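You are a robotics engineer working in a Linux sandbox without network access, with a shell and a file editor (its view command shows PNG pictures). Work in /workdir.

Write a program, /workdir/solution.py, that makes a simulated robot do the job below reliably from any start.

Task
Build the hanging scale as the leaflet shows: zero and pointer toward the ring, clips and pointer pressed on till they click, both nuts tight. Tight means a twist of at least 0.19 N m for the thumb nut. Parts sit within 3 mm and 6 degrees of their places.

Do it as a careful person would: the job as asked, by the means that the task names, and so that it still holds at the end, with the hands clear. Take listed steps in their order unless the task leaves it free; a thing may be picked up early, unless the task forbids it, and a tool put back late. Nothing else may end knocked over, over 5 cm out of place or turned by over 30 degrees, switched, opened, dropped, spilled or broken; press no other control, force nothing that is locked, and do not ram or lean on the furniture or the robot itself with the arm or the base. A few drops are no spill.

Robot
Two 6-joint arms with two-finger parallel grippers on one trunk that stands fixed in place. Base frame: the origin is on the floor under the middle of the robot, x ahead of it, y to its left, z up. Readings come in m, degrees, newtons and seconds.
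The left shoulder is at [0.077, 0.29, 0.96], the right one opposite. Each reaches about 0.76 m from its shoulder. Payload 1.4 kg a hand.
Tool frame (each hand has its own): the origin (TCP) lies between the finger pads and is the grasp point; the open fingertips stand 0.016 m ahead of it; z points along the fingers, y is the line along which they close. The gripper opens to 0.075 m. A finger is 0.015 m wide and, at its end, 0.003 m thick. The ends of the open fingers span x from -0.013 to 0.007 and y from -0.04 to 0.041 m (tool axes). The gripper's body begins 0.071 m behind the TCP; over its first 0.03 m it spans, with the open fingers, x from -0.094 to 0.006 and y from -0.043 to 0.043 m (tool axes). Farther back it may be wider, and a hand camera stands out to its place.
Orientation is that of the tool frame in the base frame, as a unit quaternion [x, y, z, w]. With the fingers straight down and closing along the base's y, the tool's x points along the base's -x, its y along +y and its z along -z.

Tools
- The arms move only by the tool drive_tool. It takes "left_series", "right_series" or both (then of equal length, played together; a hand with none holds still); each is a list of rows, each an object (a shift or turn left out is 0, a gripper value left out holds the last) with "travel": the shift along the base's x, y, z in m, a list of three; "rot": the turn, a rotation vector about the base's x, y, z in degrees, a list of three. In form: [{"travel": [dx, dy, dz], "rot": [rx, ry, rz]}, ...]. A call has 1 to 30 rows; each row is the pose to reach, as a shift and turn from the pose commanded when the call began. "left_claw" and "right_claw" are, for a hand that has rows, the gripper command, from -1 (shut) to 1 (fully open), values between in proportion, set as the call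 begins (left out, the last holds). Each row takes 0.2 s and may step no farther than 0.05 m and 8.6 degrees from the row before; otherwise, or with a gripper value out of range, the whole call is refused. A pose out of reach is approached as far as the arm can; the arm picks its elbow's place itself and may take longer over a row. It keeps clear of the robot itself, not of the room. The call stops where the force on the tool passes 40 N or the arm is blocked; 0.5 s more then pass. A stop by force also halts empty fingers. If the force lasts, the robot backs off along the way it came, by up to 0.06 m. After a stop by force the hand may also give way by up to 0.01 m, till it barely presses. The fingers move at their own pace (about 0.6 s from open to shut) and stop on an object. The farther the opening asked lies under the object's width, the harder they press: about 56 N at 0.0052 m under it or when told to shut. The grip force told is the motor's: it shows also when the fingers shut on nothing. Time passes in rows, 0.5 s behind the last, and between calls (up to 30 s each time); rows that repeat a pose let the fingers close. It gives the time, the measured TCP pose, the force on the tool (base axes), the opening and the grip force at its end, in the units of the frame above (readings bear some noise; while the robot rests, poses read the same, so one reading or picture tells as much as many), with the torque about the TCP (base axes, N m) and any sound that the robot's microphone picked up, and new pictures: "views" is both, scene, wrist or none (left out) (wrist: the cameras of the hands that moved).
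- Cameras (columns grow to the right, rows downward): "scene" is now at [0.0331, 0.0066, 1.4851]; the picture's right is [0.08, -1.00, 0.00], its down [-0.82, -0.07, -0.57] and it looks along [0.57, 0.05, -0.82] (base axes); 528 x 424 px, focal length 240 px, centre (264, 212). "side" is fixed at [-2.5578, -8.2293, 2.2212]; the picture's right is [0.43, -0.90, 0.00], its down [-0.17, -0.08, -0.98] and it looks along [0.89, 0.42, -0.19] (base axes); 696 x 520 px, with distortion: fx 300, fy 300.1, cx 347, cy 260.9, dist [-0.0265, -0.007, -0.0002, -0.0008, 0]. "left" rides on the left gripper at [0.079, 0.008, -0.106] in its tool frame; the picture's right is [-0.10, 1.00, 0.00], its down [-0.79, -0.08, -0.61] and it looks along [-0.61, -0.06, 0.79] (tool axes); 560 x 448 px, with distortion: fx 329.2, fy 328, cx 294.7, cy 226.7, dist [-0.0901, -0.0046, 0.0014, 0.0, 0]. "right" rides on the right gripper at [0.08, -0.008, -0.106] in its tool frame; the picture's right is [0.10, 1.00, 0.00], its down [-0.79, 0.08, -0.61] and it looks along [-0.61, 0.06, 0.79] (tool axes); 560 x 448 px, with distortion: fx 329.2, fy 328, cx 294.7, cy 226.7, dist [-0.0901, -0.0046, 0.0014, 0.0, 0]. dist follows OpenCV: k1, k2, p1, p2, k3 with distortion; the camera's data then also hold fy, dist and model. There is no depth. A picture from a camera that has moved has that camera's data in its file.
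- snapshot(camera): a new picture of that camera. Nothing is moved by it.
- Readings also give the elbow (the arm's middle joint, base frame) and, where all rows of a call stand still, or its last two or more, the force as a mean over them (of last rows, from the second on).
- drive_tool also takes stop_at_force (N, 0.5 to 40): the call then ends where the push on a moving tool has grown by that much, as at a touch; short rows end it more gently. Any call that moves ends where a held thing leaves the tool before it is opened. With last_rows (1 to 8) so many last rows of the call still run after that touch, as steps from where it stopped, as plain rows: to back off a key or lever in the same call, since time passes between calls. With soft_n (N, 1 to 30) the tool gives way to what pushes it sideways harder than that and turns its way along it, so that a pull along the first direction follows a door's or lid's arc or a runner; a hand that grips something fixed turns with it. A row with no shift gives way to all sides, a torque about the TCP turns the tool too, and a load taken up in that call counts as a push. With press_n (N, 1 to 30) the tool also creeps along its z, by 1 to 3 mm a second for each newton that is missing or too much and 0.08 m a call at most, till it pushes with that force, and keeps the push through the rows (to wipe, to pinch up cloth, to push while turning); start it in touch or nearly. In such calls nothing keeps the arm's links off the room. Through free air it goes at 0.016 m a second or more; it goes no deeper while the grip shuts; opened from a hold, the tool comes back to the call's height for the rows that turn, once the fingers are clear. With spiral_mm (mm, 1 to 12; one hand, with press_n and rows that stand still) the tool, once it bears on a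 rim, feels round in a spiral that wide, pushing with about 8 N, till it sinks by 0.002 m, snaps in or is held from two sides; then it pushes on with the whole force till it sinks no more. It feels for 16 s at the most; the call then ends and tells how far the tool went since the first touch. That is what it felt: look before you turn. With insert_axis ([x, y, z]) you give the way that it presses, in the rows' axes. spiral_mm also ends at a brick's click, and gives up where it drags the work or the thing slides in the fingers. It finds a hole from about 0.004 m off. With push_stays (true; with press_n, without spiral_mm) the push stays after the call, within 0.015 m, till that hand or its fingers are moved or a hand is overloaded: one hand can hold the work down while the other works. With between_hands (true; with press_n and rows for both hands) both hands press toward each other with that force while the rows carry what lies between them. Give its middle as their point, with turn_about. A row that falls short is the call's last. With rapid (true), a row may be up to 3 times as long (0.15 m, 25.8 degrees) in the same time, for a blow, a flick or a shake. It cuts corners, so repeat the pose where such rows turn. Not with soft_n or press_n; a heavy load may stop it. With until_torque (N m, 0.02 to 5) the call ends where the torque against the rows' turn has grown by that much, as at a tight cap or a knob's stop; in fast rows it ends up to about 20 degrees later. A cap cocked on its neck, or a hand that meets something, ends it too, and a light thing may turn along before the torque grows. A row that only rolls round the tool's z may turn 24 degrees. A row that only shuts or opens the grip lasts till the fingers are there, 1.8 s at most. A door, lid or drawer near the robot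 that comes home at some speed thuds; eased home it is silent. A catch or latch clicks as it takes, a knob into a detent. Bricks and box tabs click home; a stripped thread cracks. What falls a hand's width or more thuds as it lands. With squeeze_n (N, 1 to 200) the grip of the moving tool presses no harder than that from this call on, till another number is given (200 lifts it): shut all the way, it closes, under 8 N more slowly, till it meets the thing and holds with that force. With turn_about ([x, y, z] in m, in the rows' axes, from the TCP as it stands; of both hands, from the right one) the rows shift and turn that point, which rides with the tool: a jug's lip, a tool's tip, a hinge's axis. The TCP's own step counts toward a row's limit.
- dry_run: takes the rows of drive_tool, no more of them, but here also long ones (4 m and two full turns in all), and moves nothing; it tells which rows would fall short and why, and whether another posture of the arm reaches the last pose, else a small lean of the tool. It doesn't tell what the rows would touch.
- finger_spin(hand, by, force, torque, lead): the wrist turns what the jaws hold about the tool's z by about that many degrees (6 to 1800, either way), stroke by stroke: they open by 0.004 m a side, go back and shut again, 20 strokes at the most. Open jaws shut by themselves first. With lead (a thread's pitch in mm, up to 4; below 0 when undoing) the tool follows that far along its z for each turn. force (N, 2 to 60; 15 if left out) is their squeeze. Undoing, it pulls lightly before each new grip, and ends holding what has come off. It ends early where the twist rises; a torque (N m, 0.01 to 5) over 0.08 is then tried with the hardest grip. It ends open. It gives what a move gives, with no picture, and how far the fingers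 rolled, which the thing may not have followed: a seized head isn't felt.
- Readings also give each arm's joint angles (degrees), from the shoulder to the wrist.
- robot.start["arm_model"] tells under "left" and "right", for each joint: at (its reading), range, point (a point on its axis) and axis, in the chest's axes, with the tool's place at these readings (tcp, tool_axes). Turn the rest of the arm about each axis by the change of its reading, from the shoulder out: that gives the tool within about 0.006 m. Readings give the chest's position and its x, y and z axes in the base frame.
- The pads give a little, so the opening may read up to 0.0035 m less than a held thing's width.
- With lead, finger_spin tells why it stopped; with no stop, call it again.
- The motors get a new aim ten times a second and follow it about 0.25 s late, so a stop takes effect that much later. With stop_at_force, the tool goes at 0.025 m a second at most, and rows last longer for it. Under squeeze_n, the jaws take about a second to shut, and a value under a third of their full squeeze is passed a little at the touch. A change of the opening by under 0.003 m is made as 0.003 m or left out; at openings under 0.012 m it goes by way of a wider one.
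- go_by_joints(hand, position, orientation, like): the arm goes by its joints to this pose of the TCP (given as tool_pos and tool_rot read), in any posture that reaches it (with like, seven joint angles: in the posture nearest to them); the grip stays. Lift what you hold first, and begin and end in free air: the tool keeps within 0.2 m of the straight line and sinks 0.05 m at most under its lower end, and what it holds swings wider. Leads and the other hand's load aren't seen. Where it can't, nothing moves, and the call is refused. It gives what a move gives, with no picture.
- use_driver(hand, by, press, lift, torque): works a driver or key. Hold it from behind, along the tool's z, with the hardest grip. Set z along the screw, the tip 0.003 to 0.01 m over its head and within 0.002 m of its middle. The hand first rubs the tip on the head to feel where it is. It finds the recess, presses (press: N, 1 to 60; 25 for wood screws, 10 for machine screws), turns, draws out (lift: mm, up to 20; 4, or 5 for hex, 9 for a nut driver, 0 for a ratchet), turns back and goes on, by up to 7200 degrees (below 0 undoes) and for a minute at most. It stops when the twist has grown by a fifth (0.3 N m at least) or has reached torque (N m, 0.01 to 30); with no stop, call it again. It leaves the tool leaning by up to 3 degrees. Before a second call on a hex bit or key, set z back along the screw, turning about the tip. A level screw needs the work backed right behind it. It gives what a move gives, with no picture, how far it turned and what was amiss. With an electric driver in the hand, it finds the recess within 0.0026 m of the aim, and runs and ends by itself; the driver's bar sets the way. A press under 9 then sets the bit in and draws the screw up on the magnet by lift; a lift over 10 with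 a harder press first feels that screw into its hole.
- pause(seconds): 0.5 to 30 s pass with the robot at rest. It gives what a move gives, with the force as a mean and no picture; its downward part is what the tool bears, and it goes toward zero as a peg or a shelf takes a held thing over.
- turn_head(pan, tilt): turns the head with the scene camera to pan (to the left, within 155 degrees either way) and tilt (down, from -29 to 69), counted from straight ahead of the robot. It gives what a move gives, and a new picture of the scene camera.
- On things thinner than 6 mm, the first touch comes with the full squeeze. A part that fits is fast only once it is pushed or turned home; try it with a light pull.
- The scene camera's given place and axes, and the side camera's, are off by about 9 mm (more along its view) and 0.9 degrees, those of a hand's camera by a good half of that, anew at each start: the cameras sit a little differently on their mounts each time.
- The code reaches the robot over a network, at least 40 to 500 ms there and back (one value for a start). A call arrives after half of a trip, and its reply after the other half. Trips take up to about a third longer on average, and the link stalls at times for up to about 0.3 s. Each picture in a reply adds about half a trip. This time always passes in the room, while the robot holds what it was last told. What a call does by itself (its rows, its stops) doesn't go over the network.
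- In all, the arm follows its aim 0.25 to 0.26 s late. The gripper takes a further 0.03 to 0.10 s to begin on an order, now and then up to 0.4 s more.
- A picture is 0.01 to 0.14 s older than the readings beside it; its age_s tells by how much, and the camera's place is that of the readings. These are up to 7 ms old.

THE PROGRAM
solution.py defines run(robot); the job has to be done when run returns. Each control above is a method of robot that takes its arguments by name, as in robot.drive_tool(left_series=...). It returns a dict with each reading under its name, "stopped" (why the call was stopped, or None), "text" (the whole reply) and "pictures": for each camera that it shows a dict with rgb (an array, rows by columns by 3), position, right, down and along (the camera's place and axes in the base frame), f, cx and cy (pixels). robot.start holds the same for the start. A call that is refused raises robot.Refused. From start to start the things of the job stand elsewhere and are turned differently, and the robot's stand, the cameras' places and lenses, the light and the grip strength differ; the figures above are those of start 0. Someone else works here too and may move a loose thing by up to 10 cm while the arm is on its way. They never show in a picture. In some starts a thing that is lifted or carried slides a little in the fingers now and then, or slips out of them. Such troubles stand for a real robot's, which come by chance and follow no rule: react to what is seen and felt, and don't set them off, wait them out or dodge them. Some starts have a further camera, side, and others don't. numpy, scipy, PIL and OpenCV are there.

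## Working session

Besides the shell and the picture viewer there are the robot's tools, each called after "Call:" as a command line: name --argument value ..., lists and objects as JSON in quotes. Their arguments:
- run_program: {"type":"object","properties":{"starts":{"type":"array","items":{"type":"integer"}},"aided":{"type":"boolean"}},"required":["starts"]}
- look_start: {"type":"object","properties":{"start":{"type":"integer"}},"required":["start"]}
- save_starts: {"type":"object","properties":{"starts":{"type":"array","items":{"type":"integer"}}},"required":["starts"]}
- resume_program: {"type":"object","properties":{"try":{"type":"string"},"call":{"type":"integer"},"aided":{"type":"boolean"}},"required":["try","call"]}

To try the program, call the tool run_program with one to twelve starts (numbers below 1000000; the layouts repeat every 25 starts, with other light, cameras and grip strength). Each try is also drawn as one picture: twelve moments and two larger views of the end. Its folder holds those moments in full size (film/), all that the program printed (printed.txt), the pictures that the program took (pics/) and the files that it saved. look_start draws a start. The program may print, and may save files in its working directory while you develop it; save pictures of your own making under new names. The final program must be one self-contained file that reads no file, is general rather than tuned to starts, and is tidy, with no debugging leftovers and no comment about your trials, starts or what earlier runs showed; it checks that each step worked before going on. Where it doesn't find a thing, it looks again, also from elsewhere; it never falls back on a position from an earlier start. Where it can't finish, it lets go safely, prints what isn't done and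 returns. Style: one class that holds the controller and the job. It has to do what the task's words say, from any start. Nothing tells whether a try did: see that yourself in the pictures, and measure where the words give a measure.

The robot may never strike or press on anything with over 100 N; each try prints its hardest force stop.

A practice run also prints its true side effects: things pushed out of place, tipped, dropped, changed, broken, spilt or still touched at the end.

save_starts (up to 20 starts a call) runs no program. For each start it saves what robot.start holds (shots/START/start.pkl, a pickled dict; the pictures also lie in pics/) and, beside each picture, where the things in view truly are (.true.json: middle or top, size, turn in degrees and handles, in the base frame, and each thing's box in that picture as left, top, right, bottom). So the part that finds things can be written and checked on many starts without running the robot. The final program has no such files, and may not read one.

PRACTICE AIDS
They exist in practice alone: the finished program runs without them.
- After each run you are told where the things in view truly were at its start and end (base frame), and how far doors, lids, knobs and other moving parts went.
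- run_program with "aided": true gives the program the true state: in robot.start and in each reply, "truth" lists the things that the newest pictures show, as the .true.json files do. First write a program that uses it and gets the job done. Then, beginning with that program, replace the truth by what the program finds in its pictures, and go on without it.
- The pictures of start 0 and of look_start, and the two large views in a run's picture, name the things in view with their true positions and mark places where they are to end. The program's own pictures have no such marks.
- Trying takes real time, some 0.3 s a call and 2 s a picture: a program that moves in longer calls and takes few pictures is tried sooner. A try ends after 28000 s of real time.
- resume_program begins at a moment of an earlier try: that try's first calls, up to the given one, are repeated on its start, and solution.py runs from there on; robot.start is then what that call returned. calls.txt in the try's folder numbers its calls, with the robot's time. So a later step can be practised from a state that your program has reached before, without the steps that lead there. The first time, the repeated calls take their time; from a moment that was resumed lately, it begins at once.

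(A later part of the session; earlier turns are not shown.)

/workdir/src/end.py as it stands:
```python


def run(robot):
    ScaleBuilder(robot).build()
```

Call:
run_program --starts '[101,102,103,104,105,106]' --aided true

```text
start 101: the program ran to its end; ended at 602 s after 266 calls; force stops 0; side effects: none; picture: runs/037_start101/film.png
truly, at the start (base frame, m): ring hanger middle [0.38, -0.341, 0.748], turned 132.0 degrees; hook bar middle [0.61, -0.223, 0.748], turned 91.0 degrees; coil spring middle [0.504, -0.358, 0.746], turned 180.0 degrees; coil spring middle [0.409, -0.163, 0.746], turned -175.0 degrees; brass pinion middle [0.47, 0.145, 0.778], turned -90.0 degrees; bearing bridge middle [0.47, 0.292, 0.76], turned -90.0 degrees; scale dial middle [0.635, -0.494, 0.745], turned -101.0 degrees; glazed cover middle [0.685, 0.278, 0.755], turned 88.0 degrees; scale pointer middle [0.703, -0.332, 0.746], turned -81.0 degrees; push clip middle [0.473, 0.478, 0.746], turned 177.0 degrees; thumb nut middle [0.429, 0.288, 0.761], turned -94.0 degrees; push clip middle [0.447, 0.033, 0.746], turned 124.0 degrees; thumb nut middle [0.371, 0.15, 0.753], turned 180.0 degrees; scale case middle [0.575, -0.05, 0.791], turned -90.0 degrees
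truly, at the end (base frame, m): ring hanger middle [0.38, -0.341, 0.748], turned 132.0 degrees; hook bar middle [0.61, -0.223, 0.748], turned 91.0 degrees; brass pinion middle [0.47, 0.145, 0.778], turned -90.0 degrees; bearing bridge middle [0.47, 0.292, 0.76], turned -90.0 degrees; scale dial middle [0.635, -0.494, 0.745], turned -101.0 degrees; glazed cover middle [0.685, 0.278, 0.755], turned 88.0 degrees; push clip middle [0.473, 0.478, 0.746], turned 177.0 degrees; thumb nut middle [0.429, 0.288, 0.761], turned -94.0 degrees; push clip middle [0.447, 0.033, 0.746], turned 124.0 degrees; thumb nut middle [0.371, 0.15, 0.753], turned 180.0 degrees; scale case middle [0.398, -0.135, 0.783], turned 145.0 degrees
ERR TypeError('catching classes that do not inherit from BaseException is not allowed')
88 views, clock 602 calls 266 cpu 44 MB 232

start 102: the program ran to its end; ended at 822 s after 501 calls; force stops 0; side effects: none; picture: runs/037_start102/film.png
truly, at the start (base frame, m): ring hanger middle [0.387, -0.35, 0.748], turned -4.0 degrees; hook bar middle [0.671, -0.201, 0.748], turned -80.0 degrees; coil spring middle [0.406, -0.081, 0.746], turned 37.0 degrees; coil spring middle [0.474, -0.271, 0.746], turned -163.0 degrees; brass pinion middle [0.47, 0.195, 0.778], turned -90.0 degrees; bearing bridge middle [0.47, 0.342, 0.76], turned -90.0 degrees; scale dial middle [0.639, -0.415, 0.745], turned -124.0 degrees; glazed cover middle [0.71, 0.354, 0.755], turned 166.0 degrees; scale pointer middle [0.41, -0.498, 0.746], turned 92.0 degrees; push clip middle [0.406, 0.472, 0.746], turned -163.0 degrees; thumb nut middle [0.428, 0.378, 0.761], turned -40.0 degrees; push clip middle [0.446, 0.464, 0.746], turned 74.0 degrees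; thumb nut middle [0.403, 0.056, 0.753], turned 164.0 degrees
truly, at the end (base frame, m): ring hanger middle [0.455, -0.117, 0.752], turned -131.0 degrees; hook bar middle [0.338, -0.019, 0.752], turned -129.0 degrees; coil spring middle [0.365, -0.084, 0.753], turned -130.0 degrees; coil spring middle [0.408, -0.033, 0.753], turned 50.0 degrees; brass pinion middle [0.375, 0.085, 0.746], turned -4.0 degrees; bearing bridge middle [0.47, 0.342, 0.76], turned -90.0 degrees; scale dial middle [0.639, -0.415, 0.745], turned -124.0 degrees; glazed cover middle [0.71, 0.354, 0.755], turned 166.0 degrees; scale pointer middle [0.41, -0.498, 0.746], turned 92.0 degrees; thumb nut middle [0.428, 0.378, 0.761], turned -40.0 degrees; thumb nut middle [0.546, 0.368, 0.753], turned 1.0 degrees; scale case middle [0.384, -0.057, 0.773], turned -129.0 degrees
ERR TypeError('catching classes that do not inherit from BaseException is not allowed')
155 views, clock 822 calls 501 cpu 56 MB 207

start 103: the program ran to its end; ended at 322 s after 156 calls; force stops 0; side effects: scale case on the floor; picture: runs/037_start103/film.png
truly, at the start (base frame, m): ring hanger middle [0.482, -0.264, 0.748], turned 27.0 degrees; hook bar middle [0.753, -0.204, 0.748], turned -83.0 degrees; coil spring middle [0.465, 0.113, 0.746], turned -82.0 degrees; coil spring middle [0.453, -0.414, 0.746], turned 11.0 degrees; brass pinion middle [0.52, 0.195, 0.778], turned -90.0 degrees; bearing bridge middle [0.501, 0.339, 0.757], turned -75.0 degrees; scale dial middle [0.72, -0.37, 0.745], turned -96.0 degrees; glazed cover middle [0.705, 0.35, 0.755], turned 98.0 degrees; scale pointer middle [0.577, -0.473, 0.746], turned -40.0 degrees; push clip middle [0.429, 0.247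, 0.746], turned 103.0 degrees; thumb nut middle [0.419, 0.356, 0.753], turned -55.0 degrees; push clip middle [0.447, 0.188, 0.754], turned 46.0 degrees; thumb nut middle [0.485, 0.507, 0.753], turned -104.0 degrees
truly, at the end (base frame, m): ring hanger middle [0.472, -0.265, 0.748], turned 26.0 degrees; hook bar middle [0.525, -0.417, 0.748], turned 180.0 degrees; coil spring middle [0.465, 0.113, 0.746], turned -82.0 degrees; coil spring middle [0.453, -0.414, 0.746], turned 11.0 degrees; brass pinion middle [0.52, 0.195, 0.778], turned -90.0 degrees; bearing bridge middle [0.475, 0.311, 0.751], turned -75.0 degrees; scale dial middle [0.72, -0.37, 0.745], turned -96.0 degrees; glazed cover middle [0.705, 0.35, 0.755], turned 98.0 degrees; scale pointer middle [0.577, -0.473, 0.746], turned -40.0 degrees; push clip middle [0.429, 0.247, 0.746], turned 103.0 degrees; thumb nut middle [0.419, 0.356, 0.753], turned -55.0 degrees; push clip middle [0.447, 0.188, 0.754], turned 46.0 degrees; thumb nut middle [0.485, 0.507, 0.753], turned -104.0 degrees
ERR TypeError('catching classes that do not inherit from BaseException is not allowed')
56 views, clock 322 calls 156 cpu 34 MB 220

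start 104: the program ran to its end; ended at 436 s after 257 calls; force stops 0; side effects: none; picture: runs/037_start104/film.png
truly, at the start (base frame, m): ring hanger middle [0.418, -0.323, 0.748], turned -2.0 degrees; hook bar middle [0.71, -0.263, 0.748], turned -9.0 degrees; coil spring middle [0.404, -0.101, 0.746], turned -51.0 degrees; coil spring middle [0.429, -0.173, 0.746], turned -83.0 degrees; brass pinion middle [0.47, 0.195, 0.778], turned -90.0 degrees; bearing bridge middle [0.451, 0.287, 0.759], turned -91.0 degrees; scale dial middle [0.656, -0.489, 0.745], turned -146.0 degrees; glazed cover middle [0.739, 0.328, 0.755], turned 81.0 degrees; scale pointer middle [0.434, -0.474, 0.746], turned -3.0 degrees; push clip middle [0.456, 0.018, 0.746], turned -31.0 degrees; thumb nut middle [0.408, 0.066, 0.753], turned -104.0 degrees; thumb nut middle [0.411, 0.006, 0.753], turned -111.0 degrees
truly, at the end (base frame, m): ring hanger middle [0.477, -0.234, 0.752], turned -45.0 degrees; hook bar middle [0.369, -0.341, 0.752], turned -46.0 degrees; coil spring middle [0.389, -0.273, 0.753], turned -45.0 degrees; coil spring middle [0.437, -0.323, 0.753], turned -45.0 degrees; brass pinion middle [0.39, 0.029, 0.746], turned -54.0 degrees; bearing bridge middle [0.451, 0.287, 0.759], turned -91.0 degrees; scale dial middle [0.656, -0.489, 0.745], turned -146.0 degrees; glazed cover middle [0.739, 0.328, 0.755], turned 81.0 degrees; scale pointer middle [0.434, -0.474, 0.746], turned -3.0 degrees; push clip middle [0.456, 0.018, 0.746], turned -31.0 degrees; thumb nut middle [0.406, 0.067, 0.753], turned 165.0 degrees; push clip middle [0.737, 0.069, 0.746], turned 171.0 degrees; thumb nut middle [0.431, -0.001, 0.753], turned -21.0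 degrees; scale case middle [0.411, -0.299, 0.773], turned -46.0 degrees
ERR TypeError('catching classes that do not inherit from BaseException is not allowed')
90 views, clock 436 calls 257 cpu 41 MB 211

start 105: the program ran to its end; ended at 659 s after 266 calls; force stops 0; side effects: none; picture: runs/037_start105/film.png
truly, at the start (base frame, m): ring hanger middle [0.492, -0.31, 0.748], turned -88.0 degrees; hook bar middle [0.732, -0.233, 0.748], turned -112.0 degrees; coil spring middle [0.472, -0.12, 0.746], turned 52.0 degrees; coil spring middle [0.521, -0.202, 0.746], turned -98.0 degrees; brass pinion middle [0.52, 0.195, 0.778], turned -90.0 degrees; bearing bridge middle [0.507, 0.345, 0.76], turned -88.0 degrees; scale dial middle [0.724, -0.463, 0.745], turned 54.0 degrees; glazed cover middle [0.71, 0.367, 0.755], turned 104.0 degrees; scale pointer middle [0.541, -0.473, 0.746], turned 107.0 degrees; push clip middle [0.483, 0.225, 0.754], turned 131.0 degrees; push clip middle [0.468, 0.502, 0.746], turned -165.0 degrees; thumb nut middle [0.48, -0.017, 0.753], turned 128.0 degrees
truly, at the end (base frame, m): ring hanger middle [0.453, -0.444, 0.748], turned -90.0 degrees; hook bar middle [0.65, -0.284, 0.748], turned -126.0 degrees; coil spring middle [0.472, -0.12, 0.746], turned 52.0 degrees; coil spring middle [0.424, 0.01, 0.746], turned 0.0 degrees; brass pinion middle [0.52, 0.195, 0.778], turned -90.0 degrees; bearing bridge middle [0.507, 0.345, 0.76], turned -88.0 degrees; scale dial middle [0.724, -0.463, 0.745], turned 54.0 degrees; glazed cover middle [0.71, 0.367, 0.755], turned 104.0 degrees; scale pointer middle [0.541, -0.473, 0.746], turned 107.0 degrees; push clip middle [0.483, 0.225, 0.754], turned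 131.0 degrees; thumb nut middle [0.75, 0.072, 0.753], turned -46.0 degrees; push clip middle [0.468, 0.502, 0.746], turned -165.0 degrees; thumb nut middle [0.48, -0.017, 0.753], turned 128.0 degrees; scale case middle [0.452, -0.248, 0.773], turned -74.0 degrees
ERR TypeError('catching classes that do not inherit from BaseException is not allowed')
78 views, clock 659 calls 266 cpu 91 MB 220

start 106: the program ran to its end; ended at 2706 s after 2027 calls; force stops 0; side effects: none; picture: runs/037_start106/film.png
truly, at the start (base frame, m): ring hanger middle [0.559, -0.208, 0.748], turned 122.0 degrees; hook bar middle [0.748, -0.182, 0.748], turned 43.0 degrees; coil spring middle [0.456, -0.06, 0.746], turned -53.0 degrees; coil spring middle [0.458, 0.088, 0.746], turned 84.0 degrees; brass pinion middle [0.52, 0.245, 0.778], turned -90.0 degrees; bearing bridge middle [0.52, 0.392, 0.76], turned -90.0 degrees; scale dial middle [0.739, -0.416, 0.745], turned -18.0 degrees; glazed cover middle [0.777, 0.4, 0.755], turned -160.0 degrees; scale pointer middle [0.487, -0.379, 0.746], turned -144.0 degrees; push clip middle [0.472, 0.321, 0.754], turned -58.0 degrees; thumb nut middle [0.46, 0.217, 0.754], turned -86.0 degrees; push clip middle [0.438, 0.153, 0.746], turned -180.0 degrees; thumb nut middle [0.48, 0.012, 0.753], turned -172.0 degrees; scale case middle [0.625, 0.05, 0.791], turned -90.0 degrees
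truly, at the end (base frame, m): ring hanger middle [0.497, 0.028, 0.752], turned -148.0 degrees; hook bar middle [0.416, 0.158, 0.752], turned -148.0 degrees; brass pinion middle [0.448, 0.107, 0.774], turned -115.0 degrees; scale dial middle [0.448, 0.108, 0.787], turned -148.0 degrees; glazed cover middle [0.448, 0.105, 0.801], turned -148.0 degrees; scale pointer middle [0.46, 0.088, 0.803], turned -148.0 degrees; thumb nut middle [0.524, 0.168, 0.753], turned 40.0 degrees; thumb nut middle [0.538, 0.162, 0.812], turned 124.0 degrees; scale case middle [0.448, 0.107, 0.773], turned -148.0 degrees
ERR TypeError('catching classes that do not inherit from BaseException is not allowed')
541 views, clock 2706 calls 2027 cpu 148 MB 220
```

```bash
cd /workdir && wc -l src/*.py && ls runs | tail -12
```

```text
   116 src/dbg.py
     4 src/end.py
   378 src/p1.py
   189 src/p2.py
   127 src/p3.py
   298 src/p4.py
   232 src/p5.py
   172 src/p6.py
   201 src/p7.py
   223 src/p8.py
  1940 total
031_start0
032_start0
033_start0
034_start0
035_start0
036_start0
037_start101
037_start102
037_start103
037_start104
037_start105
037_start106
```

```bash
cd /workdir && cat src/dbg.py && cat lg.py && cat build.py && cat exp/full.py exp/rest.py
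```

```text
import pickle, time, traceback, os
np.set_printoptions(precision=1, suppress=True, linewidth=220)
LOG = open('log.txt', 'w')
def log(*a): print(*a, file=LOG, flush=True)
NAMES={'scale case':'case','ring hanger':'hanger','hook bar':'hook bar','coil spring':'spring','brass pinion':'pinion','bearing bridge':'bridge','push clip':'clip','thumb nut':'nut','scale pointer':'pointer','scale dial':'dial','glazed cover':'cover'}
MID={'case':(0,0,33),'hanger':(0,40.5,8),'hook bar':(0,-11.5,8.5),'spring':(0,0,6.5),'pinion':(0,0,30),'bridge':(0,0,3),'clip':(0,0,6),'nut':(0,0,16.5),'pointer':(0,21,6),'dial':(0,0,5.5),'cover':(0,0,15)}
def true_pose(t): return frame(t['centre'])@turn('z',t['yaw'])@frame(-np.array(MID[NAMES[t['name']]])*MM)
def mmdeg(x): return x*np.r_[[1e3]*3,[1/DEG]*3]
def brief(T): return '%s h%.1f t%.1f'%(T[:3,3]*1e3,heading(T),np.degrees(np.arccos(np.clip(T[2,2],-1,1))))
class Counter:
    def __init__(c,robot,n): c.robot,c.n,c.start,c.last=robot,n,robot.start,None
    def __getattr__(c,name):
        def f(**k):
            c.n+=1; c.last=getattr(c.robot,name)(**k); return c.last
        return f
class Dev(ScaleBuilder):
    tag=''; verbose=False; keep=True
    def __init__(s,robot,resume=None):
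        s.shots=[]; s.t0=time.process_time()
        if resume:
            d=pickle.load(open(resume,'rb')); s.__dict__.update(d['state']); s.robot=Counter(robot,d['n'])
            if 'v2' not in d['state']:
                s.bench+=.0011; s.case['T']=raised(s.case['T'],.0011)
                for t in s.things:
                    if t['seat'] is not None: t['seat']=raised(t['seat'],-.0011)
            s.v2=1; s.heard=''
            s.grasps,s.seats,s.views={kind: make_grasps(kind) for kind in PINCHES},{},[]
        else: super().__init__(Counter(robot,0)); s.v2=1
    def checkpoint(s,name):
        if not s.keep: return
        st={k:v for k,v in s.__dict__.items() if k not in('robot','grasps','seats','views','shots','t0','verbose','keep','route','fetch')}
        st['now']={k:v for k,v in s.now.items() if k!='pictures'}; st['counts']={k:v.astype(np.float32) for k,v in st['counts'].items()}
        pickle.dump(dict(state=st,n=s.robot.n),open('ck_%d.pkl'%s.robot.n,'wb')); log('CHECKPOINT',name,s.robot.n,'t=%.0f'%s.now['clock'])
    def look(s,hand):
        v=super().look(hand); v['n']=s.robot.n; tr=s.robot.last.get('truth')
        s.shots.append(dict(n=v['n'],hand=hand,opening=hand and s.opening(hand),truth=tr,tag=s.tag,camera=s.camera(v),mount=hand and s.mount[hand],reading=v.get('reading'),
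                            poses=[(t['kind'],s.pose(t),t['hand'],t['seat'] is not None) for t in s.things],fits=[]))
        return v
    def see(s,view,thing,*a,**k):
        f=super().see(view,thing,*a,**k)
        if 'T' in thing:
            log('  see #%d'%view['n'],(view['hand'] or 'h')[0],thing['kind'],round(f['share'],2),f['count'],mmdeg(gap(s.pose(thing),f['T'])))
            if s.shots and s.shots[-1]['n']==view['n']: s.shots[-1]['fits'].append((thing['kind'],f['T'],f['share']))
        return f
    def call(s,name,**k):
        r=super().call(name,**k)
        if r['stopped']: log('  STOP',s.robot.n,name,r['stopped'])
        if s.verbose or name!='drive_tool' or any(x in k for x in('press_n','stop_at_force','until_torque')):
            h=k.get('hand') or ('left' if 'left_series' in k else 'right')
            log('  call',s.robot.n,name,{a:b for a,b in k.items() if 'series' not in a and a!='insert_axis'},h[0],s.tool(h)[:3,3]*1e3,'F',np.array(r[h+'_ft_force']),'w %.1f'%(1e3*s.opening(h)),r[h+'_finger_force'],s.extra(r))
        elif s.extra(r): log('  note',s.robot.n,s.extra(r))
        return r
    def extra(s,r):
        keys=('stops so far','mean force','joints allow','clock','_tool_','_ft_force','_wrist_torque','_grip_width','_finger_force','_joint angles','_elbow','chest ','head pan')
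        return ' | '.join(l for l in r['text'].split('\n') if l.strip() and not any(k in l.split(':')[0] for k in keys))[:400]
    def rel(s,kind,seat=None):
        tr=[t for t in (s.shots[-1]['truth'] or []) if t['name'] in NAMES]
        c=[true_pose(t) for t in tr if NAMES[t['name']]=='case']; p=[true_pose(t) for t in tr if NAMES[t['name']]==kind]
        if not c or not p: return 'n/a'
        seat=SEATS[kind][0] if seat is None else seat
        x=min((mmdeg(gap(seat,inv(c[0])@T)) for T in p),key=lambda x:length(x[:3]))
        if kind in TWO_WAYS: x[5]=(x[5]+90)%180-90
        x[5]*=kind not in ROUND; return np.r_[x[[0,1,2,5]],min([t for t in tr if NAMES[t['name']]==kind],key=lambda t:length((inv(c[0])@true_pose(t))[:3,3]-seat[:3,3]))['tilt']]
    def add(s,kind,T):
        if T is not None: log('add',kind,brief(T@frame(MIDDLE[kind])),'#%d'%s.robot.n)
        return super().add(kind,T)
    def face_case(s,v): r=super().face_case(v); log('votes',r)
    def save(s): pickle.dump(s.shots,open('shots.pkl','wb'))
    def mem(s): import resource; return resource.getrusage(0).ru_maxrss//1024
say=print
def print(*a,**k): log(*a) if 'file' not in k else say(*a,**k)
def run(robot):
    s=Dev(robot,RESUME)
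    try: experiment(s)
    except Exception as e: log(traceback.format_exc()); say('ERR',repr(e)[:200])
    say(len(s.shots),'views, clock',round(s.now['clock']),'calls',s.robot.n,'cpu',round(time.process_time()-s.t0),'MB',s.mem()); s.save()
def traced(name,show):
    def f(s,*a,**k):
        log('>',name,*show(s,*a,**k),'[call %d]'%s.robot.n); s.tag=name; t=time.process_time()
        r=getattr(ScaleBuilder,name)(s,*a,**k)
        if name=='route': log('<route %.1f'%r[0],r[1],r[2],'tilt %.0f'%slant(r[3]@s.grasps[a[0]['kind']]['tool'][r[2]],UP),'from',brief(r[3]),'to',None if r[4] is None else brief(r[4]),'cpu %.1f'%(time.process_time()-t))
        elif name=='work_spot': log('<spot',brief(r))
        elif name=='lower': log('<left %.1f'%(r*1e3),'Fz',s.now[a[0]+'_ft_force'][2])
        elif name=='grip': log('<w %.1f'%(1e3*s.opening(a[0])))
        elif name in('take','fit_part','insert'): log('<',name,r)
        return r
    setattr(Dev,name,f)
for n in('seek','take','put','draw_near','route'): traced(n,lambda s,t,*a,**k:(t['kind'],))
for n in('work_spot','move_case','empty_hands','seek_case'): traced(n,lambda s,*a,**k:())
def quiet(name,show):
    def f(s,*a,**k):
        r=getattr(ScaleBuilder,name)(s,*a,**k); log('  '+name,show(s,r,*a)); return r
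    setattr(Dev,name,f)
quiet('lower',lambda s,r,h,*a:'left %.1f Fz %.1f'%(r*1e3,s.now[h+'_ft_force'][2]))
quiet('grip',lambda s,r,h,*a:'w %.1f'%(1e3*s.opening(h)))
for n in('fit_part','tighten'): traced(n,lambda s,*a,**k:a)
for n in('insert','straighten','gauge'): traced(n,lambda s,t,*a,**k:(t['kind'],))
quiet('offset',lambda s,r,t,seat,*a:'#%d %s true %s'%(s.robot.n,mmdeg(r*1)@np.kron(np.eye(2),s.case['T'][:3,:3]),s.rel(t['kind'],seat)))
def _settle(s,hand,goal,*a,**k):
    n=s.robot.n; ScaleBuilder.settle(s,hand,goal,*a,**k)
    if s.tag=='insert' and s.loud: log('  settle',s.robot.n-n,mmdeg(gap(goal,s.tool(hand)))[:3]@s.case['T'][:3,:3])
Dev.settle=_settle; Dev.loud=False

def _release(s,thing,seat):
    try: r=ScaleBuilder.release(s,thing,seat)
    finally: log('RELEASE',thing['kind'],'#%d'%s.robot.n,'est',None if thing['seat'] is None else mmdeg(gap(seat,thing['seat']))[[0,1,5]],'true',s.rel(thing['kind'],seat))
    return r
Dev.release=_release
def _persist(s,step,*a):
    try: ScaleBuilder.persist(s,step,*a)
    except Exception: log(traceback.format_exc()); raise
    s.checkpoint('%s %s'%(s.tag,a if len(a)!=1 else ''))
Dev.persist=_persist
def _survey(s): ScaleBuilder.survey(s); s.checkpoint('survey')
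Dev.survey=_survey
# lg.py RUN [from-regex [to-regex]] [-v]: compact log. Without -v: no 'see' lines. With -v: best 'see' per shot and kind
import sys,glob,re
v='-v' in sys.argv; a=[x for x in sys.argv[1:] if x[0]!='-']
for d in sorted(glob.glob(f'/workdir/runs/{a[0]}*')):
    L=open(d+'/log.txt').read().split('\n'); print('==',d.split('/')[-1])
    if len(a)>1:
        i=[n for n,l in enumerate(L) if re.search(a[1],l)]; L=L[i[0]:] if i else []
    if len(a)>2:
        i=[n for n,l in enumerate(L) if n and re.search(a[2],l)]; L=L[:i[0]+1] if i else L
    out=[]
    for l in L:
        if l.startswith('> route') or l.startswith('< fit_part') or l.startswith('    ') or l.startswith('  File') and 'in f' in l[-5:]: continue
        l=re.sub(r' +',' ',l).replace('[ ','[').replace('. ',' ').replace('.]',']')
        m=re.match(r' see (#\d+) \w (.*?) ([01]\.\d+) ',l)
        if m:
            if not v: continue
            p=re.match(r' see (#\d+) \w (.*?) ([01]\.\d+) ',out[-1]) if out else None
            if p and p.groups()[:2]==m.groups()[:2]:
                if float(m[3])>float(p[3]): out[-1]=l+'*'
                continue
        if out and l.startswith('<route') and l[:30] in [o[:30] for o in out[-2:]]: continue
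        if l.startswith(' offset') and '-a' not in sys.argv and out and out[-1].startswith(' offset') and not (len(out)>1 and out[-2].startswith(' call')): out.pop()
        out.append(l)
    t=''
    for l in out: t+=(';' if l.startswith(' ') and not v or l.startswith('< ') else '\n')+l[:260]
    print(t.replace('drive_tool ','').replace('{\'press_n\': ','{'))
import sys,glob,os
# build.py [experiment file [run_folder:call]] -> solution.py
os.chdir('/workdir')
parts=sorted(glob.glob('src/p*.py'))+(['src/dbg.py',sys.argv[1]] if sys.argv[1:] else ['src/end.py'])
text=''.join(open(f).read() for f in parts)
if sys.argv[1:]:
    ck=None
    if sys.argv[2:]:
        run,n=sys.argv[2].split(':'); ck=glob.glob(f'/workdir/runs/{run}*/ck_{n}.pkl'); assert len(ck)==1,ck; ck=ck[0]; print(ck)
    text+='\nRESUME=%r\n'%ck
compile(text,'solution.py','exec'); open('solution.py','w').write(text)
def experiment(s): s.build()
def experiment(s):
    if s.site is None: s.persist(s.move_case,ORDER)
    done=[t for t in s.things if t['seat'] is not None and t['kind'] in SEATS]
    for t in done:
        if t['kind']=='nut' and t['seat'][2,3]>.059: s.persist(s.tighten,int(t['seat'][0,3]>0))
    for k,i in ORDER[len(done):STOP]:
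        s.persist(s.fit_part,k,i)
        if k=='nut': s.persist(s.tighten,i)
STOP=13
```

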